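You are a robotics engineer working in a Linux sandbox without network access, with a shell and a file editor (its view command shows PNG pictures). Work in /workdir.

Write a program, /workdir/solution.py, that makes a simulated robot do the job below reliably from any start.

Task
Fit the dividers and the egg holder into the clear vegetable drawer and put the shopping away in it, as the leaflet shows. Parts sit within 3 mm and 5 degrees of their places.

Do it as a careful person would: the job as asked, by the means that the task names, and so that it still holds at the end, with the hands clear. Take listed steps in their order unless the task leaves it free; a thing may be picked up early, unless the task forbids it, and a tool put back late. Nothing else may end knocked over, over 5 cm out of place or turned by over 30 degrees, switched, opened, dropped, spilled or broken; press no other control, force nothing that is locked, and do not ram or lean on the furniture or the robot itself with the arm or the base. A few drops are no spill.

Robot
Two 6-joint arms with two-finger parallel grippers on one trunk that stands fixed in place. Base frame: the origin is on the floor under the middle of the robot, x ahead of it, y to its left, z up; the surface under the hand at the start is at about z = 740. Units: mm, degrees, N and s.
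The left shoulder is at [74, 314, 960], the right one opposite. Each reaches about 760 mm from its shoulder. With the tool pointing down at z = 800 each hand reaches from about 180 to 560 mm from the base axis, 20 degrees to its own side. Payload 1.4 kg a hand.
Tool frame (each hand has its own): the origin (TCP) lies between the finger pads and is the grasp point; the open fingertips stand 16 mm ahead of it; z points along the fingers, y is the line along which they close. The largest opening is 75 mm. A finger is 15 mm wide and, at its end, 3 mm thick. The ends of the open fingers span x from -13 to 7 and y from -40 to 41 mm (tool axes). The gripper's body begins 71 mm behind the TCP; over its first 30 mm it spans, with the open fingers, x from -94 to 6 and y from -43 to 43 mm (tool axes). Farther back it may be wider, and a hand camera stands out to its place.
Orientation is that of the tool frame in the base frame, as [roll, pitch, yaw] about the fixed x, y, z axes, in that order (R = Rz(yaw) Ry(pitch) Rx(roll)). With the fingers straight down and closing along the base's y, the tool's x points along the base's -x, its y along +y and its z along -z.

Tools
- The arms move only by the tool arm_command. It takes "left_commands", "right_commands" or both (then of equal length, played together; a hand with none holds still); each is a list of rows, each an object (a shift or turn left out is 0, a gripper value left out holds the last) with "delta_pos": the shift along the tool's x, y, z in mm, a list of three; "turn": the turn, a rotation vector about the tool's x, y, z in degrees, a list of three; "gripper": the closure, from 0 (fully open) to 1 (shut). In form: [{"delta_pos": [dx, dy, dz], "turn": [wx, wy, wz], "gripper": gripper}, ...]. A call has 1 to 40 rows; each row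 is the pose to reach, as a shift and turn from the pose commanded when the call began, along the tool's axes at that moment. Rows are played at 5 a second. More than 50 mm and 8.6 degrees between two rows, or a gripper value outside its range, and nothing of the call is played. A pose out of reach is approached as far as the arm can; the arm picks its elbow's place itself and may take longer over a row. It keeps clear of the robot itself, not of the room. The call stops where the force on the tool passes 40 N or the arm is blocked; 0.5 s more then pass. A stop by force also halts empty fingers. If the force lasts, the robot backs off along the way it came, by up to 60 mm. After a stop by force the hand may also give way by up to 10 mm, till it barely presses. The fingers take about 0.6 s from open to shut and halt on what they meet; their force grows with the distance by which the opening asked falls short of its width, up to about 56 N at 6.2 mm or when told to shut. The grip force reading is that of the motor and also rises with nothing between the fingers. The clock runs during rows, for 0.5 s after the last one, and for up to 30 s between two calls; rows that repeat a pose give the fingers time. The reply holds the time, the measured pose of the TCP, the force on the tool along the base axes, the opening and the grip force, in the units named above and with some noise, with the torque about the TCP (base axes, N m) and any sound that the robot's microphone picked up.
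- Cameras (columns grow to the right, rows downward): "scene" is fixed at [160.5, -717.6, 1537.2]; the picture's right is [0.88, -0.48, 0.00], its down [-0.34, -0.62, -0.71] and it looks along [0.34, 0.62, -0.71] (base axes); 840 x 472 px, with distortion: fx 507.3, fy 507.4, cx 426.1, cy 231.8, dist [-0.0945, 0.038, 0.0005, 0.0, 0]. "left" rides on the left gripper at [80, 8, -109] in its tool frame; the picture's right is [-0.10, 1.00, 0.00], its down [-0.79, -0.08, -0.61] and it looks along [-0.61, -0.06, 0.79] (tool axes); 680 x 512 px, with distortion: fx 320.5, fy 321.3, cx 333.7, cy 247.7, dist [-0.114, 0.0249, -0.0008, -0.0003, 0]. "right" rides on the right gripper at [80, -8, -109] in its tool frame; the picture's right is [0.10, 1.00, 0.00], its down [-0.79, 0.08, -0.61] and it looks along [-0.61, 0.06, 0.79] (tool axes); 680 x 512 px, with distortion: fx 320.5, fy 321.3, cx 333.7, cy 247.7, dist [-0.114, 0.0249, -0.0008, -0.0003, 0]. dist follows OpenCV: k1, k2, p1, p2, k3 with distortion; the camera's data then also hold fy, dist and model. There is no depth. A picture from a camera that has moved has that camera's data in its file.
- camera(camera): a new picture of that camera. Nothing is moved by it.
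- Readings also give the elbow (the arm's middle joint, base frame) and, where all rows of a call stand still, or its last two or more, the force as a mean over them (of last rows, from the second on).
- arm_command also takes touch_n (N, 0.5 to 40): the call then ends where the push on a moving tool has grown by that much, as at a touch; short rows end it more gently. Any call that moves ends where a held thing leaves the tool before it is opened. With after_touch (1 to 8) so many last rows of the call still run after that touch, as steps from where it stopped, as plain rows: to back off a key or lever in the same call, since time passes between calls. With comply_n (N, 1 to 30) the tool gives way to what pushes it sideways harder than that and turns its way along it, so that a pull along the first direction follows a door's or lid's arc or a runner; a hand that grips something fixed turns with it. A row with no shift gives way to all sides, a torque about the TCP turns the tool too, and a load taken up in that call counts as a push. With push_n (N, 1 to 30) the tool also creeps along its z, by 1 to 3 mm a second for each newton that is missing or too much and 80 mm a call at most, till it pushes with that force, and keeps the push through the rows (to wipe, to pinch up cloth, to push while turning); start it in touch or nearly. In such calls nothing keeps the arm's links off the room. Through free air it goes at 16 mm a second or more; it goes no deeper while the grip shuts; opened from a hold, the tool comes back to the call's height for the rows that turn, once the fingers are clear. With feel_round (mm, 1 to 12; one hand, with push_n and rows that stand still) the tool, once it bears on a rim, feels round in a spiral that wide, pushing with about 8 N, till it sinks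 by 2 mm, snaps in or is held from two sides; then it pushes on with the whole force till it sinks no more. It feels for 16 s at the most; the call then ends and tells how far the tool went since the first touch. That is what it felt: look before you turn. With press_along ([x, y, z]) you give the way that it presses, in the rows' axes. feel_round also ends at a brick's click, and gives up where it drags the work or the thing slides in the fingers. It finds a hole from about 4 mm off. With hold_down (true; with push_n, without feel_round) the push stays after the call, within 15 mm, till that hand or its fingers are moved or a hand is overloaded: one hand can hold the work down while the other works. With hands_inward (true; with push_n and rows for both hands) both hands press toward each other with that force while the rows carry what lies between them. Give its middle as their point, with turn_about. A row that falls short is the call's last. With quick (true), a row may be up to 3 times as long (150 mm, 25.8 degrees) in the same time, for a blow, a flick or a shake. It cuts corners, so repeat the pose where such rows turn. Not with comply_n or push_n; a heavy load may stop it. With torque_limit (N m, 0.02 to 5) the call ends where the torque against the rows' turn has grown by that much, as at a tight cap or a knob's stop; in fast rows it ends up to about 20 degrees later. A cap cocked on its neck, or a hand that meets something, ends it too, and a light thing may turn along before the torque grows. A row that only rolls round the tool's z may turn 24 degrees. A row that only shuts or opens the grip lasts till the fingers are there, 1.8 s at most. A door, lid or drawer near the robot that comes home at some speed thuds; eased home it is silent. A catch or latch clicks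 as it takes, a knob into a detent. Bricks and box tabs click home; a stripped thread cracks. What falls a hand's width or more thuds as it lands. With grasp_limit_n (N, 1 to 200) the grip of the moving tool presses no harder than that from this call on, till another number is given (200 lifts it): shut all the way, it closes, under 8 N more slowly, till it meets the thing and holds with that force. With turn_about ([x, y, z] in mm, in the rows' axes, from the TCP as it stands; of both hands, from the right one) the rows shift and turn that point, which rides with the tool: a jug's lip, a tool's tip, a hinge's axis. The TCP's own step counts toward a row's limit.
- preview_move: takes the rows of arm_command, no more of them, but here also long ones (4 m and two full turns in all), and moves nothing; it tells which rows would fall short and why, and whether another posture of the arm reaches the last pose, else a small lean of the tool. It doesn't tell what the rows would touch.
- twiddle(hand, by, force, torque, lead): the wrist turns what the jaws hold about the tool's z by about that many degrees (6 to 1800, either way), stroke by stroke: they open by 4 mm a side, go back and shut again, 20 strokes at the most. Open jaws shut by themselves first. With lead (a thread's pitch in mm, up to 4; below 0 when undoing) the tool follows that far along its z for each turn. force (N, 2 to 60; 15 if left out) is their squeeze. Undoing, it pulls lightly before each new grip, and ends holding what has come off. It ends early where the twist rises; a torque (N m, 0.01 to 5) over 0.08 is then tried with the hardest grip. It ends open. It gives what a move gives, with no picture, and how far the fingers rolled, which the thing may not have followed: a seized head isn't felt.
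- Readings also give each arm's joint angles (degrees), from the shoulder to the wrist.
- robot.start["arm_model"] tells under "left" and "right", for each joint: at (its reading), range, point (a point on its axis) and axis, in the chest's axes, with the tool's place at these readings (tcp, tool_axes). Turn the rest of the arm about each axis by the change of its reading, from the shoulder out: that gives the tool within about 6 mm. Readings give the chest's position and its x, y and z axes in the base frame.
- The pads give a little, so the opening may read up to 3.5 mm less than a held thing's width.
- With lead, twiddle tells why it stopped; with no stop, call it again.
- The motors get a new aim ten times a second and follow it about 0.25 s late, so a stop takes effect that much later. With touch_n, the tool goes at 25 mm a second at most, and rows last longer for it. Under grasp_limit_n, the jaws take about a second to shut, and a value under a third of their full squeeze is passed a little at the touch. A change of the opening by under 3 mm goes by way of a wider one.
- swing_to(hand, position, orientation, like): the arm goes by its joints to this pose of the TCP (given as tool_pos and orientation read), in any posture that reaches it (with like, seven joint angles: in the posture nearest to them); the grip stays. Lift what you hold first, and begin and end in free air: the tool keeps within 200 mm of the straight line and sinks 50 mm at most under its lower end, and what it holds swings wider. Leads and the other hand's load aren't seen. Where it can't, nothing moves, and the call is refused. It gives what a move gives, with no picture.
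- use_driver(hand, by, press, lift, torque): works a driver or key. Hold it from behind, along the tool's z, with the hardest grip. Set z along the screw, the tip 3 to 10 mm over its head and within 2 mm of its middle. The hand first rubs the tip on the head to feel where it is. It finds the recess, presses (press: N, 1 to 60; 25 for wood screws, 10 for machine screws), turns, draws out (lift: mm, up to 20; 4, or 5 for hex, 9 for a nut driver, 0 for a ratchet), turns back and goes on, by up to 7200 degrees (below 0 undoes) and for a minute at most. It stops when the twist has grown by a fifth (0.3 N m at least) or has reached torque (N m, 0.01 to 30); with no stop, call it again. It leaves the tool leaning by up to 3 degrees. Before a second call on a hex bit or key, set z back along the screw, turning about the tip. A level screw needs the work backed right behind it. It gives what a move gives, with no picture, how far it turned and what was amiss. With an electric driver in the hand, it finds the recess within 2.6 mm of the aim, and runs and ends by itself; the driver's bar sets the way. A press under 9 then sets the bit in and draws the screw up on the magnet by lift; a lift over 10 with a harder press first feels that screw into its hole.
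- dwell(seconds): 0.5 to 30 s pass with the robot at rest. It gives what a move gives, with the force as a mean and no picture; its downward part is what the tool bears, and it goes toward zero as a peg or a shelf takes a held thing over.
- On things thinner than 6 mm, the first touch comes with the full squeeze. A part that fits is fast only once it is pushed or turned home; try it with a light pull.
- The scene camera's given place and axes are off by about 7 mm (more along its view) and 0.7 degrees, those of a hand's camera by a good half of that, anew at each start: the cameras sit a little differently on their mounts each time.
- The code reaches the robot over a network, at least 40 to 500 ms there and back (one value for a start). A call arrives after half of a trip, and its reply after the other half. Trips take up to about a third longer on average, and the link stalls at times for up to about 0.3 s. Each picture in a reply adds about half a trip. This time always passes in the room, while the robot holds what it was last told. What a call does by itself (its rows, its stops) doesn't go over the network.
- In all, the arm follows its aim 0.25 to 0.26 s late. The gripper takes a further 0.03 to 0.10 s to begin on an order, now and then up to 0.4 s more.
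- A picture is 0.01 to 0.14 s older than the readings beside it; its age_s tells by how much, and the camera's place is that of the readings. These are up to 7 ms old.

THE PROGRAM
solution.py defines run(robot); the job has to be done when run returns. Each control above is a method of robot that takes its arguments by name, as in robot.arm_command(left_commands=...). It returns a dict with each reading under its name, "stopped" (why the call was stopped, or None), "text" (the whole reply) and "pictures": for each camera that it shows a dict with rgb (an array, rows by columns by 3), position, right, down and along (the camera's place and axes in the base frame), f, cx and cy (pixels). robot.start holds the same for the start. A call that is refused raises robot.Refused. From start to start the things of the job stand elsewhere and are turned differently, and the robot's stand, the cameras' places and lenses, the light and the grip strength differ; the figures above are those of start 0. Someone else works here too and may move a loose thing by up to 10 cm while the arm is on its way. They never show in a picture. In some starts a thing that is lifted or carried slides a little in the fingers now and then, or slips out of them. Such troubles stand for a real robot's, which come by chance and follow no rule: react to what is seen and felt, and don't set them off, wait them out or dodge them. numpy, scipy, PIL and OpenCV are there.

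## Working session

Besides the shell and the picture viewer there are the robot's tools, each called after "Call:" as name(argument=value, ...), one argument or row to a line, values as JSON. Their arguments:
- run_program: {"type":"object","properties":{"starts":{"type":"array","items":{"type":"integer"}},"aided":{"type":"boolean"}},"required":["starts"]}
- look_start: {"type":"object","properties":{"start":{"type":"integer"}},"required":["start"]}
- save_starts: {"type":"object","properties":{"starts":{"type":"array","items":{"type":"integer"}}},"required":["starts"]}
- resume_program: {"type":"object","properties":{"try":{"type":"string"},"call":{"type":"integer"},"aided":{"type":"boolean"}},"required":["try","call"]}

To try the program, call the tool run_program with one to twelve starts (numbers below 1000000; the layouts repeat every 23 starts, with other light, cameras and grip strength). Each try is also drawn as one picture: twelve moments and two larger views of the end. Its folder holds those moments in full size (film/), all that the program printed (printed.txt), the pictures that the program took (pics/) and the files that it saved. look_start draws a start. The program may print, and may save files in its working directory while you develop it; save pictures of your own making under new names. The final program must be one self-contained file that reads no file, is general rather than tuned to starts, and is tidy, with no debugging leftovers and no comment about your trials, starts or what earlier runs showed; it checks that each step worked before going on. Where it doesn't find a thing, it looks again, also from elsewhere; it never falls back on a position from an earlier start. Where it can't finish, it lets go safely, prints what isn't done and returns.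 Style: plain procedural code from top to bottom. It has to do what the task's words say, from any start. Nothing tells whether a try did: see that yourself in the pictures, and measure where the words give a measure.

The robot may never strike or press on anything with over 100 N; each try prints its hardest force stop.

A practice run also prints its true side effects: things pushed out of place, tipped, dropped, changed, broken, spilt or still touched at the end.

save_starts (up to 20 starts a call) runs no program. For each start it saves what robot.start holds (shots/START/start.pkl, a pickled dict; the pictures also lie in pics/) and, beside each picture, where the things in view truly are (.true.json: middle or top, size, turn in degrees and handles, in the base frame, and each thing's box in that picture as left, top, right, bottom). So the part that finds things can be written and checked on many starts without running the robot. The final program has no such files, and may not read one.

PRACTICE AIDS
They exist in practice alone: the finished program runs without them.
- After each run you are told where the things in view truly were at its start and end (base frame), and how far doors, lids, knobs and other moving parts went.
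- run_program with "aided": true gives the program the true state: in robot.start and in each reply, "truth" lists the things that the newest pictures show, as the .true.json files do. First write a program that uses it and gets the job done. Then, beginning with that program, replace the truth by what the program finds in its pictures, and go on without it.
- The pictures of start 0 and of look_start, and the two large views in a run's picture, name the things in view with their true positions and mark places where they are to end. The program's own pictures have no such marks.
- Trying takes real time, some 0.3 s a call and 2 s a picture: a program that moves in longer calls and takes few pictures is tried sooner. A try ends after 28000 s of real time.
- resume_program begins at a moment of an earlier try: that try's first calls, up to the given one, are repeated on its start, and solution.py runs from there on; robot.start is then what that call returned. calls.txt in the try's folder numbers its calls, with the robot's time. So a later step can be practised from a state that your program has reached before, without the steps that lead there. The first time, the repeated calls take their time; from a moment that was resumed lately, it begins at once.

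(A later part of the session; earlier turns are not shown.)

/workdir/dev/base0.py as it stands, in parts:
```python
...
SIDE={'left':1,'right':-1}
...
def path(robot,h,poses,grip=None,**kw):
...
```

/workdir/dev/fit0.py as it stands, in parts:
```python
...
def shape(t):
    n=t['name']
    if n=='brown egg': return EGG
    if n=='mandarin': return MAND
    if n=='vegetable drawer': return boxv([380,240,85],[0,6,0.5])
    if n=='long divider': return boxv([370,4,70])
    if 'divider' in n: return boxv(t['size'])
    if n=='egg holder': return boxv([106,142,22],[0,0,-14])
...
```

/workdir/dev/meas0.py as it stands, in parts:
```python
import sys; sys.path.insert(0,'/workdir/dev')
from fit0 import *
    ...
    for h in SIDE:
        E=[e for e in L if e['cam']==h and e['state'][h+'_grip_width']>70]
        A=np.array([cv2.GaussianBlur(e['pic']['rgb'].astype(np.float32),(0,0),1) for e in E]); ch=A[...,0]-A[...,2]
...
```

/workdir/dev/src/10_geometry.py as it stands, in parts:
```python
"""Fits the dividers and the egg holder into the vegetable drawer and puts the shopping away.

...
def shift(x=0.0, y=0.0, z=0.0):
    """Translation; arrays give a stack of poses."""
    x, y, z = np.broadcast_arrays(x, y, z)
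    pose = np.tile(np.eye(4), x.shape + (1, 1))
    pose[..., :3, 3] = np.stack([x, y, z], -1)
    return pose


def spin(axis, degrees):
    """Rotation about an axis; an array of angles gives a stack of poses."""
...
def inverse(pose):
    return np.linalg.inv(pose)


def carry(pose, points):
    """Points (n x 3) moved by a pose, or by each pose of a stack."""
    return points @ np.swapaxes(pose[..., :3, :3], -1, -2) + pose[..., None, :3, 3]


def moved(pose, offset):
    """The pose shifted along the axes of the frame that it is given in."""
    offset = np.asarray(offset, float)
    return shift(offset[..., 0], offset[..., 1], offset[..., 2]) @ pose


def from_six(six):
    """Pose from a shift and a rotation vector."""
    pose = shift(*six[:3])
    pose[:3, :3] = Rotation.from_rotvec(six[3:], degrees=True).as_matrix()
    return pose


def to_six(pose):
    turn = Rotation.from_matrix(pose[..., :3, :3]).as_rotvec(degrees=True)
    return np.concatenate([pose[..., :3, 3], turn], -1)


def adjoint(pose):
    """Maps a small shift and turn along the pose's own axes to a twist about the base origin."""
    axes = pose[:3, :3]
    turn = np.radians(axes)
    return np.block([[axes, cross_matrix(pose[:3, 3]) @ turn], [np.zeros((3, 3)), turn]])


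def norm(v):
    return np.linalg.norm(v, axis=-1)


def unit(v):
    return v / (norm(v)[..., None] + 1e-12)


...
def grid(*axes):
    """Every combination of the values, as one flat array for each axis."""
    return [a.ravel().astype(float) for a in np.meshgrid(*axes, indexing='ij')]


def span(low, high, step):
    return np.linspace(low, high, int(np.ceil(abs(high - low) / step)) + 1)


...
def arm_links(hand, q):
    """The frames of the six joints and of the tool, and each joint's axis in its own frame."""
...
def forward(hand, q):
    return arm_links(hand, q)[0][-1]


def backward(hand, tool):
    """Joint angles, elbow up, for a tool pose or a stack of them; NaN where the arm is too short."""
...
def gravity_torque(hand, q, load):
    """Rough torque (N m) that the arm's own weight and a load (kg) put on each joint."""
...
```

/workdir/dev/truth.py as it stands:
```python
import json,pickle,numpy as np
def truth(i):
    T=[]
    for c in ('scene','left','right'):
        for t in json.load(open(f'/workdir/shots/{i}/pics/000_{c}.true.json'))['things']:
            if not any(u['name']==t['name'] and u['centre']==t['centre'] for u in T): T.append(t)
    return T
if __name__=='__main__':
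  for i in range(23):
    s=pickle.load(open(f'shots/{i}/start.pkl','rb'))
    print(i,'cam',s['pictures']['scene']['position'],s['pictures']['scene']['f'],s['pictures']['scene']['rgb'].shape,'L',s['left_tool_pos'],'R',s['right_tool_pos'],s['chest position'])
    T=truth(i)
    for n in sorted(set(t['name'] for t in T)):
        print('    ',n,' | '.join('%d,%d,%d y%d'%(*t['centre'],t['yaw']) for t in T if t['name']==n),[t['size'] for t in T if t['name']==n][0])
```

View /workdir/view/b.png

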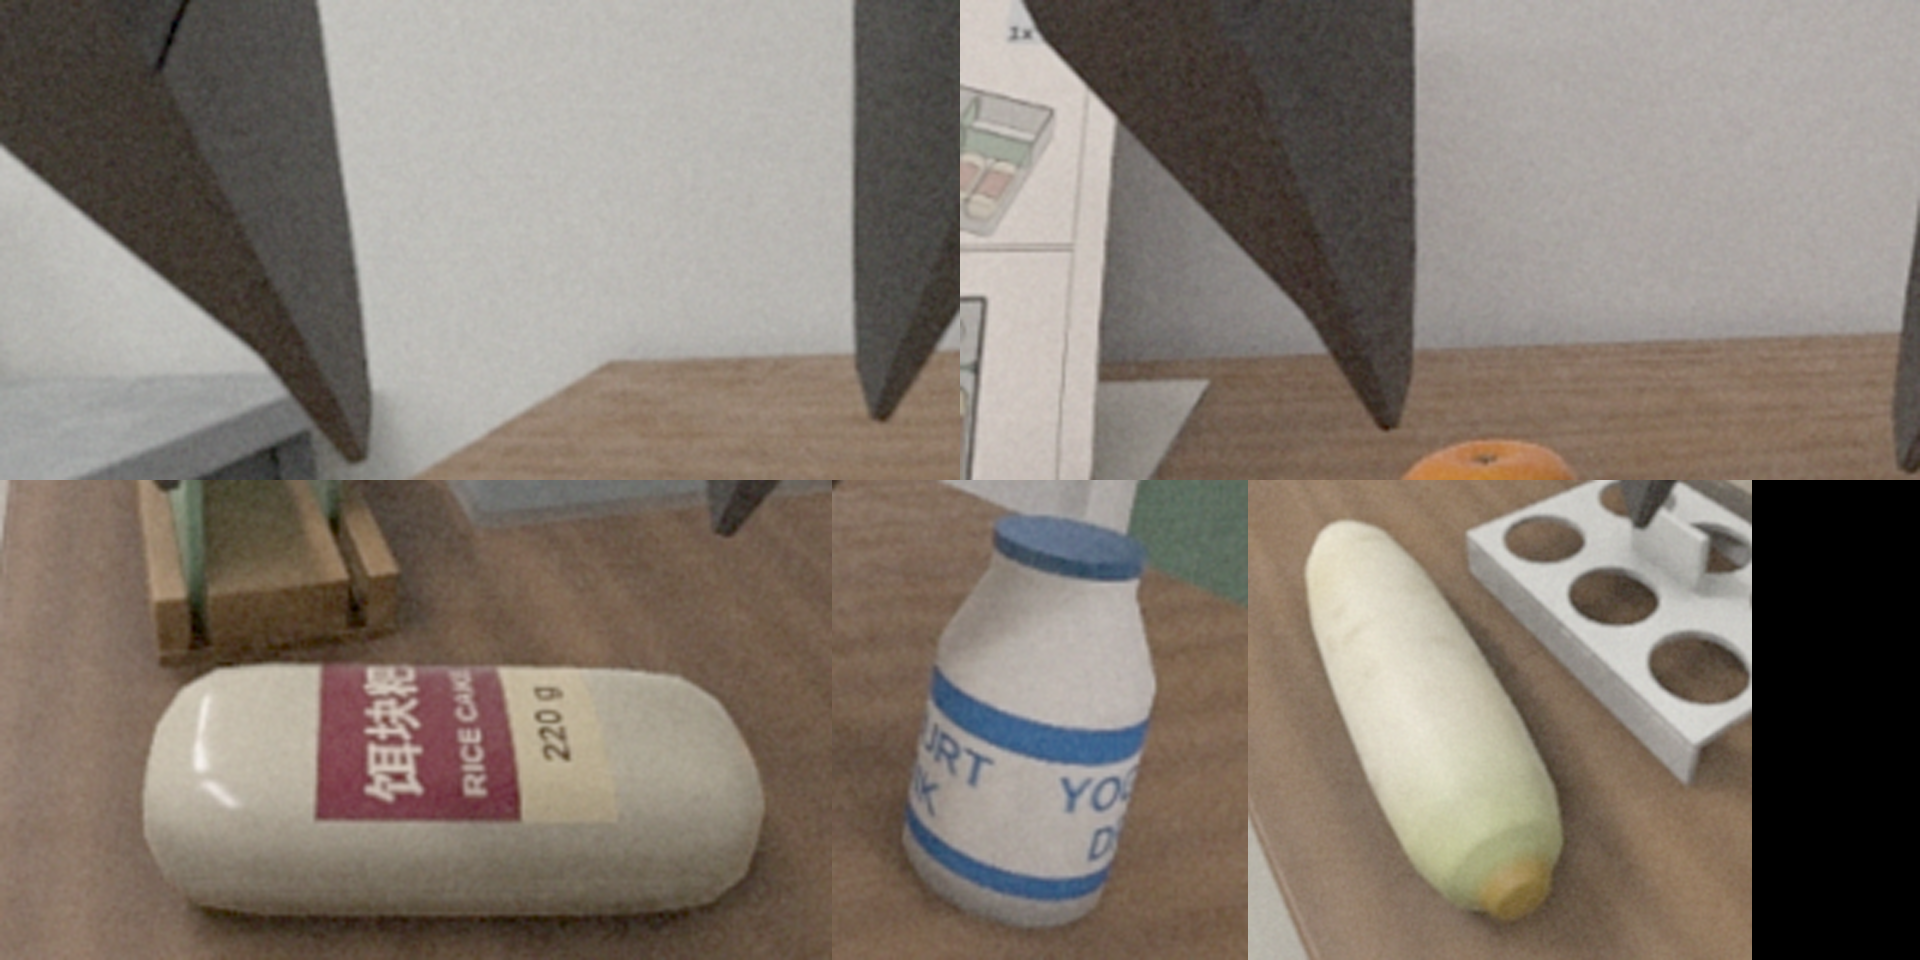

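```bash
cd /workdir; cat > dev/src/20_shapes.py <<'E'
# ---------------------------------------------------------------- what the things look like
# A thing's frame lies in the middle of its underside, x along its length and z up.
# The drawer's x points away from its handle.

TABLE_Z = 740.0

# Ranges of log brightness, red against blue, and green, each relative to the table's wood.
COLOURS = {
    'clear': [(-0.3, 1.0), (-0.75, -0.3), (-0.08, 0.08)],
    'green': [(-0.4, 1.2), (-0.8, -0.25), (0.13, 0.45)],
    'white': [(0.3, 1.6), (-0.75, -0.4), (-0.08, 0.06)],
    'shell': [(-0.3, 0.9), (-0.12, 0.3), (-0.05, 0.07)],
    'lit shell': [(0.3, 0.9), (-0.12, 0.25), (-0.05, 0.07)],
    'orange': [(-0.6, 0.9), (0.55, 2.8), (0.0, 0.9)],
    'cream': [(0.0, 1.6), (-0.55, -0.12), (-0.02, 0.2)],
    'pale': [(0.55, 1.6), (-0.55, -0.2), (0.0, 0.1)],
    'leaf': [(0.2, 1.4), (-0.35, 0.1), (0.11, 0.3)],
    'pulp': [(-0.2, 0.85), (-0.45, -0.15), (-0.04, 0.06)],
    'blue': [(-0.5, 0.8), (-2.0, -0.9), (-0.15, 0.12)],
    'bottle': [(-0.4, 1.5), (-2.0, -0.35), (-0.15, 0.12)],
    'label': [(-0.4, 0.9), (-0.45, 0.2), (-0.7, -0.12)],
    'dark': [(-2.0, -0.15), (-0.8, -0.1), (-0.12, 0.06)],
}
COLOUR = {name: k for k, name in enumerate(COLOURS)}
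COLOUR_RANGE = np.array(list(COLOURS.values()), np.float32)
COLOUR_SOFT = np.array([0.2, 0.08, 0.035], np.float32)


def edge_rows(points, first, second, colour, one_sided=False):
    """Edge samples: the point, the normals of the two faces that meet there, the colour, and
    whether the edge counts only while its first face is turned to the camera."""
    points, first, second = (a.reshape(-1, 3) for a in np.broadcast_arrays(points, first, second))
    return np.c_[points, first, second, np.tile([COLOUR[colour], one_sided], (len(points), 1))]


def box_edges(half, centre, colour, keep=lambda first, second: True, one_sided=False):
    """Edges of a box; keep chooses among them by the normals of their faces."""
    half, faces, rows = np.array(half, float), [X, -X, Y, -Y, Z, -Z], []
    for k, first in enumerate(faces):
        for second in faces[k // 2 * 2 + 2:]:
            if keep(first, second):
                along = np.cross(first, second) * half
                count = int(np.ceil(norm(along) / 1.5))
                steps = (np.arange(count)[:, None] + 0.5) / count * 2 - 1
                points = centre + (first + second) * half + steps * along
                rows.append(edge_rows(points, first, second, colour, one_sided))
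    return np.vstack(rows)


def skin_edges(rings, colour):
    """Edges of a mesh given as a stack of rings that run anticlockwise about the stack's way."""
    beside = np.roll(rings, -1, 1)
    face = unit(np.cross(beside[1:] - rings[:-1], rings[1:] - beside[:-1]))
    return np.vstack([edge_rows((rings[1:] + rings[:-1]) / 2, np.roll(face, 1, 1), face, colour),
                      edge_rows((rings + beside)[1:-1] / 2, face[:-1], face[1:], colour)])


def lathe(profile, count=28, squareness=2.0):
    """Rings about z from a profile of (radius, z), with long stretches divided."""
    profile = np.array(profile, float)
    parts = [np.linspace(a, b, int(abs(b[1] - a[1]) / 5) + 1, endpoint=False)
             for a, b in zip(profile, profile[1:])]
    radius, z = np.vstack(parts + [profile[-1]]).T
    angle = np.arange(count) * 2 * np.pi / count
    ring = np.c_[np.cos(angle), np.sin(angle)]
    ring /= (abs(ring) ** squareness).sum(1, keepdims=True) ** (1 / squareness)
    return np.dstack([radius[:, None, None] * ring, np.tile(z[:, None], count)])


def oval(radius, half_height, squareness, taper=0.0):
    """Profile of a superellipse that stands on z = 0 and narrows upward by taper."""
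    angle = np.linspace(-np.pi / 2, np.pi / 2, 19)
    out, up = np.cos(angle), np.sin(angle)
    scale = (abs(out) ** squareness + abs(up) ** squareness) ** (-1 / squareness)
    return np.c_[radius * out * scale * (1 - taper * up * scale), half_height * (1 + up * scale)]


def tray_edges(half_length, half_width, top, sheet, holes, hole_radius, colour):
    """A sheet with round holes that stands on a leg along each long side."""
    def long_side(first, second):
        return abs(first[1]) + abs(second[1]) > 0

    rows = [box_edges((half_length, half_width, sheet / 2), (0, 0, top - sheet / 2), colour,
                      lambda a, b: b[2] > 0 or not long_side(a, b))]
    legs = box_edges((half_length, half_width, top / 2), (0, 0, top / 2), colour,
                     lambda a, b: long_side(a, b) and b[2] <= 0, one_sided=True)
    upright = legs[:, 3] != 0
    legs[upright, 3:9] = legs[upright][:, [6, 7, 8, 3, 4, 5]]
    ring = spin(Z, np.arange(0, 360, 12.0))[:, :3, 0]
    for x, y in holes:
        rows.append(edge_rows((x, y, top) + hole_radius * ring, Z, -ring, colour))
        rows.append(edge_rows((x, y, top - sheet) + hole_radius * ring, -Z, -ring, colour))
    return np.vstack(rows + [legs])


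def solid(half, centre, corner=0.0, rounding=0.0):
    """A box with rounded corners (seen from above) and rounded top and bottom edges."""
    return [*centre, *half, corner, rounding]


def solid_distance(solids, points):
    """Signed distance from points, given relative to each solid's middle."""
    corner, rounding = solids[..., 6], solids[..., 7]
    beyond = abs(points) - solids[..., 3:6]

    def rounded(a, b, radius):
        a, b = a + radius, b + radius
        return np.hypot(np.maximum(a, 0), np.maximum(b, 0)) + np.minimum(np.maximum(a, b), 0) - radius

    return rounded(rounded(beyond[..., 0], beyond[..., 1], corner), beyond[..., 2], rounding)


def kind_of(edges, solids, spots, period=0):
    """period: the turn about z after which it looks the same (0: it is round).
    spots: points on it with the colour that they show."""
    edges = np.vstack(edges)
    return dict(edges=edges, solids=np.array(solids, float), period=period, size=norm(edges[:, :2]).max(),
                spots=np.array([(*point, COLOUR[colour]) for point, colour in spots], float))


def divider_kind(length, ribs=()):
    half = (length / 2, 2, 35)
    solids = [solid(half, (0, 0, 35))] + [solid((5.6, 3, 30), (x, 5 * side, 30)) for x, side in ribs]
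    spots = [((x, 0, 55), 'green') for x in span(-0.4 * length, 0.4 * length, 30)]
    return kind_of([box_edges(half, (0, 0, 35), 'green')], solids, spots, 360 if ribs else 180)


def drawer_kind():
    handle = ((6, 80, 8), (-126, 0, 74))
    edges = [box_edges((120, 190, 42.5), (0, 0, 42.5), 'clear'), box_edges(*handle, 'white')]
    solids = [solid(*handle), solid((120, 190, 1.5), (0, 0, 1.5))]
    for side in (1, -1):
        solids += [solid((1.5, 190, 42.5), (118.5 * side, 0, 42.5)), solid((120, 1.5, 42.5), (0, 188.5 * side, 42.5)),
                   solid((5.6, 3, 33.5), (LONG_SLOT, 184 * side, 33.5)),
                   solid((3, 5.6, 33.5), (-114, CROSS_SLOT * side, 33.5))]
    solids.append(solid((3, 5.6, 33.5), (114, SHORT_SLOT, 33.5)))
    spots = [((x, y, 20), 'clear') for x, y in zip(*grid([-100, 0, 100], [-165, -55, 55, 165]))]
    return kind_of(edges, solids, spots, 360)


def holder_kind():
    tab = ((20, 2, 14), (0, 0, 36))
    edges = [tray_edges(71, 53, 22, 3, HOLDER_HOLES, 18, 'white'),
             box_edges(*tab, 'white', lambda a, b: b[2] >= 0)]
    spots = [((x, y, 22), 'white') for x, y in zip(*grid([-65, -23, 23, 65], [-46, 0, 46])) if abs(x) > 30 or y]
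    return kind_of(edges, [solid((71, 53, 11), (0, 0, 11)), solid(*tab)], spots, 180)


def carton_kind():
    spots = [((x, y, 22), 'pulp') for x, y in zip(*grid([-92, -33, 33, 92], [-58, 0, 58]))]
    return kind_of([tray_edges(99, 66, 22, 3, CARTON_HOLES, 18, 'pulp')], [solid((99, 66, 11), (0, 0, 11))], spots, 180)


def round_kind(profile, colour, solids, spots):
    return kind_of([skin_edges(lathe(profile), colour)], solids, spots)


def lying(rings, height):
    """Rings about z laid along x at a height."""
    return rings[..., [2, 0, 1]] + height * Z


LONG_SLOT, SHORT_SLOT, CROSS_SLOT = 42.0, -51.0, 62.5
HOLDER_HOLES = list(zip(*grid([-46, 0, 46], [-27, 27])))
CARTON_HOLES = list(zip(*grid([-66, 0, 66], [-33, 33])))
BOTTLE = [(0, 0), (17.5, 0), (19.5, 3), (19.5, 47), (12.5, 65), (12.5, 69)]
CAP = [(13, 68), (13, 72), (0, 72)]
RADISH = [(0, -93), (8, -90), (15, -78), (21, -52), (24, -20), (25, 15), (24.5, 50), (22, 72), (16, 84), (9, 88), (8, 93), (0, 93)]
CAKE = [(0, -61.5), (10, -61), (18, -57), (23, -48), (24.7, -30), (25, 0), (24.7, 30), (23, 48), (18, 57), (10, 61), (0, 61.5)]
RACK_PLACES = {'long divider': (0, 0), 'short divider': (0, 42), 'cross divider 1': (135, 42), 'cross divider 2': (-135, 42)}

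KINDS = {
    'drawer': drawer_kind(),
    'long divider': divider_kind(370, [(CROSS_SLOT, 1), (-CROSS_SLOT, 1), (SHORT_SLOT, -1)]),
    'short divider': divider_kind(69),
    'cross divider': divider_kind(153),
    'egg holder': holder_kind(),
    'carton': carton_kind(),
    'egg': round_kind(oval(21.5, 27.5, 2.0, 0.1), 'shell', [solid((21.5, 21.5, 27), (0, 0, 27), 21.5, 21.5)],
                      [((0, 0, 36), 'lit shell'), ((0, 0, 46), 'lit shell')]),
    'mandarin': round_kind(oval(26.2, 20, 2.35), 'orange', [solid((26.5, 26.5, 20), (0, 0, 20), 26.5, 18)],
                           [((x, y, 25), 'orange') for x, y in zip(*grid([-12, 12], [-12, 12]))]),
    'bottle': kind_of([skin_edges(lathe(BOTTLE), 'bottle'), skin_edges(lathe(CAP), 'blue')],
                      [solid((19.5, 19.5, 26), (0, 0, 26), 19.5, 2), solid((14, 14, 10), (0, 0, 62), 14, 1)],
                      [((0, 0, 72), 'blue'), ((0, 0, 55), 'bottle'), ((0, 0, 30), 'bottle')]),
    'rice cake': kind_of([skin_edges(lying(lathe(CAKE, 28, 2.6) * (1, 0.72, 1), 18), 'cream')],
                         [solid((61.5, 25, 18), (0, 0, 18), 18, 14)],
                         [((x, y, 26), 'pale') for x, y in zip(*grid([-44, 44], [-8, 8]))]
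                         + [((0, y, 34), 'label') for y in (-14, 0, 14)], 180),
    'radish': kind_of([skin_edges(lying(lathe(RADISH), 25), 'cream')], [solid((93, 25, 25), (0, 0, 25), 25, 25)],
                      [((x, 0, 30), 'pale') for x in (-70, -40, -10, 20)] + [((72, 0, 30), 'leaf')], 360),
}


def rack_kind():
    """The rack is known by the dividers that stand in it; its frame is the long divider's."""
    edges, spots = [], []
    for name, (x, y) in RACK_PLACES.items():
        kind = KINDS[name.rstrip(' 12')]
        edges.append(kind['edges'][kind['edges'][:, 2] > 25] + np.r_[x, y, np.zeros(9)])
        spots += [(spot[:3] + (x, y, 0), 'green') for spot in kind['spots']]
    return kind_of(edges, [solid((220, 35, 10), (0, 21, 5))], spots, 360)


KINDS['rack'] = rack_kind()

# A finger, by tool z: where its far edge is (tool x) and how thick it is.
FINGER = np.array([(-66, -98, 24), (-54, -98, 24), (-50, -80, 23), (-42, -65, 19.6), (-32, -52, 15.2),
                   (-20, -41, 10.4), (-14, -35, 8), (0, -21, 5.3), (16, -4.5, 2)], float)
FINGER_NEAR = 6.5


def finger_corners(z):
    far, thick = (np.interp(z, FINGER[:, 0], FINGER[:, k]) for k in (1, 2))
    near, zero = FINGER_NEAR + 0 * z, 0 * z
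    return np.array([(near, zero, z), (near, thick, z), (far, thick, z), (far, zero, z)]).transpose(2, 0, 1)


def fingers_kind():
    """The open fingers, whose outline tells where a hand's camera sits."""
    rings = finger_corners(span(-30, 16, 2)) + FULL_OPEN / 2 * Y
    one = skin_edges(rings, 'dark')
    one = one[:4 * (len(rings) - 1)]
    return kind_of([one, one * np.r_[np.tile([1, -1, 1], 3), 1, 1]], np.zeros((0, 8)), [])


KINDS['fingers'] = fingers_kind()


def finger_points():
    points = []
    for corners in finger_corners(np.r_[16, 12, 6, 0, -7, -14, -22, -32, -42, -54]):
        step = 6 if corners[0, 2] > -20 else 12
        for x in span(corners[0, 0], corners[2, 0], step):
            points += [(x, y, corners[0, 2]) for y in corners[:2, 1]]
    return np.array(points)


def body_balls():
    """The gripper's rail, motor and camera, as balls (tool x, y, z and radius)."""
    parts = [(*grid(span(-86, -5, 17), span(-32, 32, 17), [-79]), 14), (*grid([-44], [0], [-105, -125, -145, -165]), 32),
             (*grid(span(-10, 70, 12), [0], [-123]), 9), (*grid([88], [-8, 8], [-121]), 18)]
    return np.vstack([np.stack(np.broadcast_arrays(*part), -1) for part in parts])


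FINGER_POINTS, BODY_BALLS = finger_points(), body_balls()


def hand_balls(opening):
    """The whole hand at an opening, as balls in the tool frame."""
    finger = np.c_[FINGER_POINTS + opening / 2 * Y, np.zeros(len(FINGER_POINTS))]
    return np.vstack([finger, finger * (1, -1, 1, 1), BODY_BALLS])


def arm_balls(hand, q):
    """The arm's links as balls in the base frame; q may be a stack."""
    at = [link[..., :3, 3] for link in arm_links(hand, q)[0]]
    balls = []
    for start, end, radius, count in [(at[0] - 70 * Z, at[1], 50, 2), (at[1], at[2], 45, 7), (at[2], at[3], 48, 7),
                                      (at[3], at[4], 42, 3)]:
        for share in np.linspace(0, 1, count):
            centre = start + share * (end - start)
            balls.append(np.concatenate([centre, np.full(centre.shape[:-1] + (1,), radius)], -1))
    return np.stack(balls, -2)


E
cat > dev/src/30_filter.py <<'E'
# ---------------------------------------------------------------- the filter
# Its state is the error of each arm's readings and a small shift and turn of each thing. A thing
# hangs on a parent (nothing, a hand or another thing); the cameras are things without a shape.

FILTER = {}
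THINGS = {}
ARMS = {}

# An arm's errors: joint offsets, sag per N m, a part that changes with the posture, and a shift.
OFFSET, SAG, PLAY, SLIDE = slice(0, 6), slice(6, 12), slice(12, 18), slice(18, 21)
PLAY_SD = np.array([0.08, 0.1, 0.1, 0.15, 0.15, 0.15])
ARM_SD = np.r_[1.2, 1.2, 1.2, 3, 3, 3, 0.01, 0.1, 0.1, 0.4, 0.4, 0.1, PLAY_SD, 8, 8, 8]
PLAY_REACH = 25.0


def add_state(sd):
    """Adds independent values to the state; returns where they are."""
    count = len(FILTER['mean'])
    FILTER['mean'] = np.r_[FILTER['mean'], np.zeros(len(sd))]
    FILTER['cov'] = np.pad(FILTER['cov'], (0, len(sd)))
    where = slice(count, count + len(sd))
    FILTER['cov'][where, where] = np.diag(np.square(sd))
    return where


def set_thing(name, parent, pose, sd):
    """Says anew where a thing is relative to its parent, and how surely (along its own axes)."""
    if name not in THINGS:
        THINGS[name] = dict(kind=KINDS.get(name.rstrip(' 123456')), slot=add_state(np.zeros(6)))
    thing = THINGS[name]
    thing.update(parent=parent, base=pose)
    FILTER['mean'][thing['slot']] = 0
    FILTER['cov'][thing['slot']] = 0
    FILTER['cov'][:, thing['slot']] = 0
    loosen(name, sd)


def loosen(name, sd):
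    """The thing may have moved by about so much."""
    slot = THINGS[name]['slot']
    FILTER['cov'][slot, slot] += np.diag(np.square(sd, dtype=float))


def reading_error(hand, q):
    """How far the joints stand from their readings, the sagging torque, and the arm's shift."""
    errors = FILTER['mean'][ARMS[hand]['slot']]
    torque = gravity_torque(hand, q, ARMS[hand]['load'])
    kept = np.exp(-norm(q - ARMS[hand]['filtered_at']) / PLAY_REACH)[..., None]
    return errors[OFFSET] + errors[SAG] * torque + errors[PLAY] * kept, torque, errors[SLIDE]


def true_tool(hand, q):
    error, _, slide = reading_error(hand, q)
    return moved(forward(hand, q + error), slide)


def joints_for(hand, tool):
    """Joint readings at which the tool truly has this pose (or these poses)."""
    true = backward(hand, moved(tool, -FILTER['mean'][ARMS[hand]['slot']][SLIDE]))
    return true - reading_error(hand, true - FILTER['mean'][ARMS[hand]['slot']][OFFSET])[0]


def advance_arm(hand, q):
    """Brings the filter to a new posture of the arm; what was known of the old one fades."""
    arm = ARMS[hand]
    kept = np.exp(-norm(q - arm['filtered_at']) / PLAY_REACH)
    play = np.arange(arm['slot'].start, arm['slot'].stop)[PLAY]
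    FILTER['mean'][play] *= kept
    FILTER['cov'][play] *= kept
    FILTER['cov'][:, play] *= kept
    FILTER['cov'][play, play] += (1 - kept ** 2) * PLAY_SD ** 2
    arm['filtered_at'] = arm['joints'] = q


def locate(name, known=None):
    """The pose of a hand or thing in the base frame, and its twist for each value of the state."""
    known = {} if known is None else known
    if name in known:
        return known[name]
    pose, twist = np.eye(4), np.zeros((6, len(FILTER['mean'])))
    if name in ARMS:
        q = ARMS[name]['joints']
        error, torque, slide = reading_error(name, q)
        links, axes = arm_links(name, q + error)
        joints = np.stack([adjoint(moved(link, slide))[:, 3:] @ axis for link, axis in zip(links, axes)], 1)
        twist[:, ARMS[name]['slot']] = np.c_[joints, joints * torque, joints, np.eye(6, 3)]
        pose = moved(links[-1], slide)
    elif name is not None:
        thing = THINGS[name]
        pose, twist = locate(thing['parent'], known)
        pose, twist = pose @ thing['base'] @ from_six(FILTER['mean'][thing['slot']]), twist.copy()
        twist[:, thing['slot']] += adjoint(pose)
    known[name] = pose, twist
    return known[name]


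def where(name):
    return locate(name)[0]


def doubt(name, other):
    """Standard deviation of a thing's pose relative to another one, along its own axes."""
    pose, twist = locate(name)
    relative = np.linalg.solve(adjoint(pose), twist - locate(other)[1])
    return np.sqrt(np.diag(relative @ FILTER['cov'] @ relative.T).clip(0))


def hang_on(name, parent):
    """From now on the thing moves with another parent; what is known of its place is kept."""
    (pose, twist), (parent_pose, parent_twist) = locate(name), locate(parent)
    thing = THINGS[name]
    change = np.eye(len(FILTER['mean']))
    change[thing['slot']] = np.linalg.solve(adjoint(pose), twist - parent_twist)
    FILTER['cov'] = change @ FILTER['cov'] @ change.T
    FILTER['mean'][thing['slot']] = 0
    thing.update(parent=parent, base=inverse(parent_pose) @ pose)


def read_pose(reply, hand):
    pose = shift(*reply[hand + '_tool_pos'])
    pose[:3, :3] = Rotation.from_euler('xyz', reply[hand + '_orientation'], degrees=True).as_matrix()
    return pose


def picture_pose(picture):
    u, _, v = np.linalg.svd(np.array([picture['right'], picture['down'], picture['along']]).T)
    pose = shift(*picture['position'])
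    pose[:3, :3] = u @ v
    return pose


def start_filter(start):
    THINGS.clear()
    FILTER.update(mean=np.zeros(0), cov=np.zeros((0, 0)))
    set_thing('scene camera', None, picture_pose(start['pictures']['scene']), [5, 5, 9, 0.5, 0.5, 0.5])
    for hand in SIDE:
        tool = read_pose(start, hand)
        q = backward(hand, tool)
        ARMS[hand] = dict(slot=add_state(ARM_SD), joints=q, filtered_at=q, load=0.0, aim=tool, holds=None,
                          opening=start[hand + '_grip_width'])
        set_thing(hand + ' camera', hand, inverse(tool) @ picture_pose(start['pictures'][hand]), [3, 3, 4, 0.3, 0.3, 0.3])
        set_thing(hand + ' fingers', hand, np.eye(4), np.zeros(6))
        THINGS[hand + ' fingers']['kind'] = KINDS['fingers']


E
cat > dev/src/40_vision.py <<'E'
# ---------------------------------------------------------------- seeing

RANDOM = np.random.default_rng(0)


def project(view, points):
    """Pixels of points given in the camera's frame; those that it can't see land far outside."""
    lens = view['picture']
    k1, k2, p1, p2, k3 = lens['dist']
    depth = np.maximum(points[..., 2], 1e-3)
    x, y = points[..., 0] / depth, points[..., 1] / depth
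    seen = (x * x + y * y < 3.5) & (depth > 15)
    x, y = np.where(seen, x, -2.5), np.where(seen, y, -2.5)
    r = x * x + y * y
    bulge = 1 + r * (k1 + r * (k2 + r * k3))
    column = lens['f'] * (x * bulge + 2 * p1 * x * y + p2 * (r + 2 * x * x)) + lens['cx']
    row = lens['fy'] * (y * bulge + p1 * (r + 2 * y * y) + 2 * p2 * x * y) + lens['cy']
    return np.where(seen[..., None], np.stack([column, row], -1), -999.0)


def pixel(image, at):
    """Nearest pixels; outside the picture, those of its border."""
    height, width = image.shape[:2]
    return image[np.clip(at[..., 1] + 0.5, 0, height - 1).astype(int), np.clip(at[..., 0] + 0.5, 0, width - 1).astype(int)]


def colour_match(colours, which):
    ranges = COLOUR_RANGE[np.asarray(which, int)]
    excess = np.maximum(np.maximum(ranges[..., 0] - colours, colours - ranges[..., 1]), 0) / COLOUR_SOFT
    return np.exp(-0.5 * (excess ** 2).sum(-1))


def mask_robot(view):
    """Marks the border of the picture and the pixels that the robot may cover."""
    mask = np.zeros(view['colour'].shape[:2], np.uint8)
    cv2.rectangle(mask, (0, 0), (mask.shape[1] - 1, mask.shape[0] - 1), 1, 5)
    to_camera = inverse(where(view['camera']))
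    for hand, arm in ARMS.items():
        balls = hand_balls(arm['opening'])
        points = carry(to_camera @ where(hand), balls[:, :3])
        for finger in np.split(points[:2 * len(FINGER_POINTS)], 2):
            for low, high in ((-15, 17), (-33, -13), (-60, -31)):
                at = project(view, finger[(FINGER_POINTS[:, 2] > low) & (FINGER_POINTS[:, 2] < high)])
                if (at > -999).all():
                    hull = cv2.convexHull(at.round().astype(np.int32))
                    cv2.fillConvexPoly(mask, hull, 1)
                    cv2.polylines(mask, [hull], True, 1, int(2 + 5 * view['picture']['f'] / norm(finger[0])))
        links = arm_balls(hand, arm['joints'] + reading_error(hand, arm['joints'])[0])
        points = np.vstack([points[-len(BODY_BALLS):], carry(to_camera, links[:, :3])])
        for at, point, radius in zip(project(view, points), points, np.r_[BODY_BALLS[:, 3], links[:, 3]]):
            if at[0] > -999 and point[2] > 2 * radius:
                cv2.circle(mask, tuple(at.astype(int).tolist()), int((radius + 4) * view['picture']['f'] / point[2]), 1, -1)
    view['masked'] = mask > 0


def make_view(camera, picture):
    """Prepares a picture: its colours relative to the table's wood, and what the robot hides."""
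    if camera in ARMS:
        tool = picture_pose(picture) @ inverse(THINGS[camera + ' camera']['base'])
        q = backward(camera, tool)
        ARMS[camera]['joints'] = q if np.isfinite(q).all() else ARMS[camera]['joints']
    rgb = cv2.GaussianBlur(picture['rgb'].astype(np.float32), (0, 0), 0.8) + 6
    red, green, blue = np.moveaxis(np.log(rgb), -1, 0)
    colour = np.dstack([(red + green + blue) / 3, red - blue, green - (red + blue) / 2])
    view = dict(camera=camera + ' camera', picture=picture, colour=colour,
                arms={hand: (arm['joints'], arm['opening']) for hand, arm in ARMS.items()})
    return_to(view)
    mask_robot(view)
    table = np.stack(grid(span(240, 820, 8), span(-720, 650, 8), [TABLE_Z]), -1)
    at = project(view, carry(inverse(where(view['camera'])), table))
    at = at[~pixel(view['masked'], at)]
    sample = pixel(colour, at)
    at = at[(abs(sample[:, 1] - 0.65) < 0.3) & (abs(sample[:, 2] - 0.03) < 0.09)]
    lens = THINGS[view['camera']]
    if len(at) > 30:
        lens['wood'] = np.median(pixel(colour, at), 0), np.median(pixel(rgb, at), 0)
    wood_colour, wood_rgb = lens.get('wood', (np.float32([4.1, 0.6, 0.03]), np.float32([80, 62, 45])))
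    view.update(colour=colour - wood_colour, light=rgb / wood_rgb)
    return view


def return_to(view):
    """Sets the filter's arms to where they were in the picture."""
    for hand, (q, opening) in view['arms'].items():
        advance_arm(hand, q)
        ARMS[hand]['opening'] = opening


def outline(view, kind, poses):
    """Outline samples of a kind at a stack of poses in the camera's frame.

    Returns for each sample: its pose's number, its edge, the outward way in the thing's frame,
    the pixel, the outward way in the picture, and pixels per mm."""
    edges = kind['edges']
    eyes = inverse(poses)[:, :3, 3]
    first = eyes @ edges[:, 3:6].T - (edges[:, :3] * edges[:, 3:6]).sum(1)
    second = eyes @ edges[:, 6:9].T - (edges[:, :3] * edges[:, 6:9]).sum(1)
    which, k = np.nonzero((first * second < 0) & ((first > 0) | (edges[:, 10] == 0)))
    edges = edges[k]
    outward = unit(edges[:, 3:6] * abs(second[which, k, None]) + edges[:, 6:9] * abs(first[which, k, None]))
    axes = poses[which, :3, :3]
    point = np.einsum('nij,nj->ni', axes, edges[:, :3]) + poses[which, :3, 3]
    way = np.einsum('nij,nj->ni', axes, outward)
    at = project(view, point)
    tangent = unit(project(view, point + 0.2 * unit(np.cross(point, way))) - at)
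    normal = np.c_[tangent[:, 1], -tangent[:, 0]]
    scale = ((project(view, point + 0.2 * way) - at) * normal).sum(1) / 0.2
    return which, edges, outward, at, normal, scale


def room_solids(names, known=None):
    """The solids of these things: for each the pose of its middle in the base frame, and its row."""
    poses, rows = [np.zeros((0, 4, 4))], [np.zeros((0, 8))]
    for name in names:
        solids = THINGS[name]['kind']['solids']
        poses.append(locate(name, known)[0] @ shift(*solids[:, :3].T))
        rows.append(solids)
    return np.concatenate(poses), np.concatenate(rows)


def hidden(points, eye, solids):
    """Which of the points have a solid between them and the eye."""
    poses, rows = solids
    to_solid = inverse(poses)
    start = carry(to_solid, points)
    way = carry(to_solid, eye[None]) - start + 1e-9
    ends = np.stack([(sign * (rows[:, None, 3:6] + 0.5) - start) / way for sign in (-1, 1)])
    enter, leave = np.maximum(ends.min(0).max(-1), 1.5 / norm(way)), np.minimum(ends.max(0).min(-1), 1)
    s, k = np.nonzero(enter < leave)
    share = enter[s, k] + (leave - enter)[s, k] * np.array([[0.25], [0.5], [0.75]])
    inside = solid_distance(rows[s], start[s, k] + share[..., None] * way[s, k]).min(0) < 0.5
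    return np.isin(np.arange(len(points)), k[inside])


def edge_candidates(view, at, normal, colours, reach, masked):
    """The likeliest edges along each sample's normal: their offsets (pixels) and weights."""
    steps = np.arange(-reach - 3, reach + 4)
    line = at[:, None] + steps[:, None] * normal[:, None]
    profile = 0
    for aside in (-1.5, 0, 1.5):
        spots = (line + aside * normal[:, None, ::-1] * (1, -1)).astype(np.float32)
        profile = profile + cv2.remap(view['light'], spots[..., 0], spots[..., 1], cv2.INTER_LINEAR,
                                      borderMode=cv2.BORDER_REPLICATE) / 3
    slope = norm(profile[:, 4:-2] - profile[:, 2:-4])
    before, middle, after = slope[:, :-2], slope[:, 1:-1], slope[:, 2:]
    offset = steps[4:-4] + np.clip((before - after) / (2 * (before - 2 * middle + after) - 1e-9), -0.5, 0.5)
    match = colour_match(pixel(view['colour'], line), colours[:, None])
    inner, outer = np.maximum(match[:, 1:-7], match[:, 2:-6]), match[:, 7:-1]
    contrast = middle / norm(profile[:, 4:-4])
    weight = contrast ** 2 / (contrast ** 2 + 0.04 ** 2) * inner * (1 - 0.4 * outer)
    weight *= (middle > before) & (middle >= after) & ~(masked & pixel(view['masked'], line[:, 4:-4]))
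    best = np.argsort(-weight, 1)[:, :4]
    return np.take_along_axis(offset, best, 1), np.take_along_axis(weight, best, 1)


def fit_outline(view, kind, camera, pose, solids, mean, cov):
    """Fits a kind's outline to a picture, given a prior on the shift and turn from its pose.

    Returns None where too little of it is in sight."""
    start = pose @ from_six(mean)
    _, edges, outward, at, normal, scale = outline(view, kind, (inverse(camera) @ start)[None])
    masked = kind is not KINDS['fingers']
    keep = np.flatnonzero(~pixel(view['masked'], at) if masked else at[:, 0] > 0)
    cells = np.c_[at[keep] // 5, normal[keep] > 0]
    keep = keep[np.unique(cells, axis=0, return_index=True)[1]]
    keep = keep[~hidden(carry(start, edges[keep, :3]), camera[:3, 3], solids)]
    if len(keep) < 8:
        return None
    edges, outward, at, normal, scale = (a[keep] for a in (edges, outward, at, normal, scale))
    rate = scale[:, None] * np.c_[outward, np.radians(np.cross(edges[:, :3], outward))]
    spread = np.percentile(np.sqrt(((rate @ cov) * rate).sum(1).clip(0)), 90)
    offset, weight = edge_candidates(view, at, normal, edges[:, 9], int(np.clip(3 * spread + 5, 6, 40)), masked)
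    noise = np.hypot(0.5, 0.2 * scale)
    values, vectors = np.linalg.eigh(cov)
    root = vectors * np.sqrt(values.clip(0))
    white = rate @ root

    def closeness(guess, blur):
        miss = (offset - (guess @ white.T)[..., None]) / np.hypot(noise, blur)[:, None]
        return weight * np.exp(-0.5 * miss ** 2)

    def merit(guess, blur):
        return np.log(closeness(guess, blur).max(-1) + 0.2).sum(-1) - (guess ** 2).sum(-1)

    guesses = np.zeros((1, 6))
    if spread > 1:
        drawn = RANDOM.normal(size=(300, 6)) * 1.3
        guesses = np.vstack([guesses, drawn[np.argsort(-merit(drawn, spread / 2))[:4]]])
    for blur in np.r_[np.geomspace(max(spread / 2, 0.7), 0.3, 7), 0, 0]:
        close = closeness(guesses, blur)
        share = close / (close.sum(-1, keepdims=True) + 0.08) / (noise ** 2 + blur ** 2)[:, None] / 3
        normal_matrix = np.einsum('gn,ni,nj->gij', share.sum(-1), white, white) + np.eye(6)
        guesses = np.linalg.solve(normal_matrix, ((share * offset).sum(-1) @ white)[..., None])[..., 0]
    best = np.argmax(merit(guesses, 0))
    information = rate.T @ (share[best].sum(-1)[:, None] * rate)
    return dict(count=len(keep), support=closeness(guesses[best], 1.0).max(-1).mean(), surprise=norm(guesses[best]),
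                change=root @ guesses[best], information=information,
                pull=rate.T @ (share[best] * offset).sum(-1) + information @ mean,
                DEBUG=(edges, outward, at, normal, scale, offset, close[best], rate))


def shaped_things():
    return [name for name, thing in THINGS.items() if thing['kind'] and thing['kind'] is not KINDS['fingers']
            and not thing.get('lost')]


def track(view):
    """Updates the filter from a picture. Returns the fit of each thing that should be in sight."""
    return_to(view)
    hand = THINGS[view['camera']]['parent']
    names = sorted((name for name in shaped_things() if name != 'rack'), key=lambda name: -THINGS[name]['kind']['size'])
    if hand and ARMS[hand]['opening'] > FULL_OPEN - 0.6:
        names.insert(0, hand + ' fingers')
    prior_mean, prior_cov = FILTER['mean'].copy(), FILTER['cov'].copy()
    for _ in range(3):
        mask_robot(view)
        known, fits = {}, {}
        camera, camera_twist = locate(view['camera'], known)
        mean, cov = prior_mean.copy(), prior_cov.copy()
        for name in names:
            pose, twist = locate(name, known)
            kind = THINGS[name]['kind']
            relative = np.linalg.solve(adjoint(pose), twist - camera_twist)
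            expected, shared = relative @ (mean - FILTER['mean']), cov @ relative.T
            others = [other for other in shaped_things() if other != name and kind is not KINDS['fingers']]
            fit = fit_outline(view, kind, camera, pose, room_solids(others, known), expected, relative @ shared)
            if fit is None:
                continue
            fits[name] = fit
            fit['good'] = fit['support'] > 0.4 and fit['surprise'] < 6
            if fit['good']:
                floor = np.diag(np.square([0.25] * 3 + [np.degrees(0.25 / kind['size'])] * 3))
                soften = inverse(np.eye(6) + fit['information'] @ floor)
                information, pull = soften @ fit['information'], soften @ fit['pull']
                gain = shared @ inverse(np.eye(6) + information @ relative @ shared)
                mean = mean + gain @ (pull - information @ expected)
                cov = cov - gain @ information @ shared.T
        FILTER.update(mean=mean, cov=(cov + cov.T) / 2)
        view['pose'] = where(view['camera'])
        if norm(to_six(inverse(camera) @ view['pose']) * (1, 1, 1, 4, 4, 4)) < 4:
            break
    return fits


def edge_maps(view):
    """How much each pixel looks like an edge, for eight ways of its normal."""
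    if 'edge maps' not in view:
        light = cv2.GaussianBlur(view['light'], (0, 0), 1.0)
        across, down = (cv2.Sobel(light, -1, *way) / 4 / norm(light)[..., None] for way in ((1, 0), (0, 1)))
        slopes = np.array([np.minimum(norm(across * np.cos(a) + down * np.sin(a)), 0.1) for a in np.arange(8) * np.pi / 8])
        ridges = np.maximum(slopes - np.roll(slopes, 4, 0), 0).astype(np.float32) * 10
        view['edge maps'] = np.dstack([cv2.GaussianBlur(cv2.dilate(ridge, np.ones((3, 3))), (0, 0), 1.5) for ridge in ridges])
    return view['edge maps']


def colour_score(view, kind, poses):
    """For poses in the camera's frame: the summed match of the spots in sight, and their number."""
    at = project(view, carry(poses, kind['spots'][:, :3]))
    seen = ~pixel(view['masked'], at)
    return (colour_match(pixel(view['colour'], at), kind['spots'][:, 3]) * seen).sum(1), seen.sum(1)


def outline_score(view, kind, poses):
    """The same for the outline."""
    total, count = np.zeros(len(poses)), np.zeros(len(poses))
    sparse = dict(edges=kind['edges'][::1 + len(kind['edges']) // 900 * 2])
    for start in range(0, len(poses), 1000):
        which, edges, _, at, normal, _ = outline(view, sparse, poses[start:start + 1000])
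        seen = ~pixel(view['masked'], at)
        which, edges, at, normal = which[seen] + start, edges[seen], at[seen], normal[seen]
        way = np.round(np.arctan2(normal[:, 1], normal[:, 0]) * 8 / np.pi).astype(int) % 8
        score = pixel(edge_maps(view), at)[np.arange(len(at)), way]
        score *= colour_match(pixel(view['colour'], at - 4 * normal), edges[:, 9])
        total += np.bincount(which, score, len(poses))
        count += np.bincount(which, minlength=len(poses))
    return total, count


def pooled(scorer, views, kind, poses, slack):
    sums = sum(np.array(scorer(view, kind, inverse(view['pose']) @ poses), float) for view in views)
    return sums[0] / (sums[1] + slack)


def propose(views, kind, poses, wanted):
    """The best of many poses of a kind, well apart from each other."""
    colour = pooled(colour_score, views, kind, poses, 0.3 * len(kind['spots']))
    best = np.argsort(-colour)[:4000]
    best = best[colour[best] > 0.2]
    poses, score = poses[best], pooled(outline_score, views, kind, poses[best], 25) * colour[best]
    chosen = []
    while len(chosen) < wanted and len(score) and score.max() > 0.03:
        chosen.append((poses[np.argmax(score)], score.max()))
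        score[norm(poses[:, :3, 3] - chosen[-1][0][:3, 3]) < 20] = 0
    return chosen


E
cat > dev/lib.py <<'E'
import glob,pickle,sys,time,os
sys.path.insert(0,'/workdir/dev')
for f in sorted(glob.glob('/workdir/dev/src/*.py')): exec(compile(open(f).read(),f,'exec'))
np.set_printoptions(suppress=True,precision=2,linewidth=200)
from truth import truth
def true_things(i):
    out={};n={}
    for t in truth(i%23):
        nm={'vegetable drawer':'drawer','brown egg':'egg'}.get(t['name'],t['name']); c=t['centre']
        if nm not in KINDS: continue
        yaw=t['yaw']+{'drawer':90,'egg holder':90}.get(nm,180 if 'divider' in nm else 0)
        T=shift(c[0],c[1],t['foot_top_z'][0])@spin(Z,float(yaw))
        if nm=='drawer': T=T@shift(6,0,0)
        if nm in('egg','mandarin','cross divider'): n[nm]=n.get(nm,0)+1; nm+=' %d'%n[nm]
        out[nm]=T
    return out
def set_arms(e):
    for h in SIDE:
        ARMS[h]['joints']=backward(h,read_pose(e['state'],h)); ARMS[h]['opening']=e['state'][h+'_grip_width']
def draw(view,fits,s=1.0,mask=True):
    im=(255*(view['picture']['rgb'][:,:,::-1]/255.)**.7).astype(np.uint8)
    if mask: im[view['masked']]=(im[view['masked']]*.7+[40,0,0]).astype(np.uint8)
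    im=cv2.resize(im,None,fx=s,fy=s,interpolation=cv2.INTER_CUBIC); txt=[]
    for n,f in fits.items():
        edges,outward,at,normal,scale,offset,close,rate=f['DEBUG']
        P=at+normal*(rate@f['change'])[:,None]
        for p,c in zip(P,close.max(1)):
            cv2.circle(im,tuple((((p+.5)*s-.5)*8).astype(int).tolist()),int(7),(0,255,0) if c>.3 else (0,0,255),-1,16,3)
        txt.append(('%s %.2f'%(n[:9],f['support']),P.mean(0)*s,f.get('good',1)))
    flip=view['camera']!='scene camera'
    if flip: im=np.ascontiguousarray(im[::-1,::-1])
    for t,p,g in txt:
        if flip: p=np.array(im.shape[1::-1])-p
        cv2.putText(im,t,(int(p[0])-30,int(p[1])),0,.4,(0,255,255) if g else (255,0,255),1,16)
    return im
def sheet(ims,cols=3,name='a'):
    h=max(i.shape[0] for i in ims); w=min(i.shape[1] for i in ims)
    ims=[cv2.resize(i,(w,int(i.shape[0]*w/i.shape[1])),interpolation=cv2.INTER_AREA) for i in ims]; h=max(i.shape[0] for i in ims)
    ims=[cv2.copyMakeBorder(i,0,h-i.shape[0],0,0,0) for i in ims]
    while len(ims)%cols: ims.append(ims[0]*0)
    cv2.imwrite(f'/workdir/view/{name}.png',np.vstack([np.hstack(ims[k:k+cols]) for k in range(0,len(ims),cols)]))
E
cat > dev/t1.py <<'E'
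exec(open('/workdir/dev/lib.py').read())
st=int(sys.argv[1])
L=pickle.load(open(f'runs/011_start{st}/log.pkl','rb')); start_filter(pickle.load(open(f'shots/{st}/start.pkl','rb')))
for n,T in true_things(st).items(): set_thing(n,None,T,[.4,.4,.2,0,0,.3 if 'egg ' not in n else 0])
ims=[]
for e in L:
    set_arms(e); t=time.time(); v=make_view(e['cam'],e['pic']); t1=time.time(); f=track(v)
    print(e['cam'],'%.2f %.2f'%(t1-t,time.time()-t1),' '.join('%s:%.2f/%.1f'%(n[:3],x['support'],x['surprise']) for n,x in f.items()))
    ims.append(draw(v,f))
for h in SIDE: print(FILTER['mean'][ARMS[h]['slot']],FILTER['mean'][THINGS[h+' camera']['slot']])
sheet([ims[int(k)] for k in sys.argv[2].split(',')])
E
python3 dev/t1.py 2 0,1,2,4,7,9
```

```text
scene 0.04 0.07 dra:0.69/1.7 lon:0.00/0.0 man:0.93/2.5 man:0.78/0.9 man:0.92/1.8 man:0.93/0.2 egg:0.41/0.5 egg:0.44/0.3 egg:0.31/0.4
left 0.02 0.13 lef:0.60/2.7 dra:0.67/0.6 lon:0.79/5.5 egg:0.73/2.8 cro:0.90/2.5 cro:0.74/1.5 sho:0.71/1.6 man:0.36/0.2 egg:0.32/0.8 egg:0.51/0.5 egg:0.22/0.2 egg:0.44/1.0
left 0.02 0.08 lef:0.63/1.7 dra:0.70/5.4 man:0.72/1.3 man:0.80/1.6 man:0.62/1.8 man:0.78/1.5 egg:0.70/2.9 egg:0.49/1.0 egg:0.60/0.7
left 0.01 0.05 lef:0.63/0.9 dra:0.80/3.0 lon:0.49/3.0 cro:0.57/2.0 cro:0.41/0.5 sho:0.47/0.7 man:0.78/0.4 man:0.73/0.8 man:0.55/0.4 man:0.83/0.4 egg:0.61/2.4
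left 0.01 0.06 lef:0.61/0.9 dra:0.85/4.3 egg:0.69/2.1 egg:0.60/2.4 egg:0.52/2.1 egg:0.65/1.6
left 0.01 0.05 lef:0.67/1.0 egg:0.45/3.5
left 0.01 0.07 lef:0.54/0.6 dra:0.66/3.9 egg:0.83/4.1 egg:0.77/2.0 egg:0.57/1.4 egg:0.56/1.1 egg:0.62/1.5 egg:0.60/1.0
right 0.01 0.11 rig:0.58/2.4 dra:0.60/1.1 lon:0.37/2.9 egg:0.85/2.1 cro:0.41/1.9 sho:0.51/1.1 man:0.57/2.1 man:0.26/0.8 man:0.61/0.1 egg:0.84/0.5 egg:0.36/1.3 egg:0.33/0.7 egg:0.35/0.7
right 0.01 0.04 rig:0.65/1.0 dra:0.78/2.2 lon:0.03/0.1 egg:0.79/1.4 man:0.65/1.6 egg:0.84/1.3 egg:0.34/1.4 egg:0.39/0.4 egg:0.36/0.1 egg:0.39/0.5
right 0.01 0.04 rig:0.62/0.8 dra:0.79/3.4 lon:0.57/1.3 egg:0.76/2.4 cro:0.49/1.6 sho:0.61/2.5 egg:0.88/0.3 egg:0.43/0.2 egg:0.32/0.3 egg:0.46/0.9 egg:0.33/0.3
right 0.01 0.03 rig:0.63/0.7 dra:0.92/2.3 man:0.85/1.4 man:0.84/1.7 man:0.78/2.4 egg:0.38/0.6
right 0.01 0.03 rig:0.60/0.6 dra:0.94/2.7 man:0.82/1.8 man:0.79/2.0 man:0.45/1.5 man:0.78/1.7
right 0.01 0.04 rig:0.57/0.6 dra:0.63/4.3 lon:0.33/2.9 cro:0.74/3.4 sho:0.59/0.8 man:0.73/2.9 man:0.93/0.5 man:0.86/1.9 man:0.77/0.4
right 0.01 0.03 rig:0.62/0.5 man:0.84/2.2 man:0.83/2.4 man:0.68/0.3
[-1.09 -0.41 -1.85  1.03  0.07  0.2   0.    0.02 -0.05 -0.41  0.02 -0.   -0.01 -0.01 -0.01 -0.02  0.02  0.01 -3.86 -6.71 -5.19] [ 1.13  5.96  7.85  0.9   0.04 -0.11]
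[ 1.06 -1.88  0.38  1.56  0.07  2.39  0.    0.09  0.01  0.06 -0.12  0.    0.07 -0.01  0.05  0.19 -0.27  0.    5.77 -7.51 -6.2 ] [-4.08  1.   -4.69  0.59 -0.21 -0.29]
```

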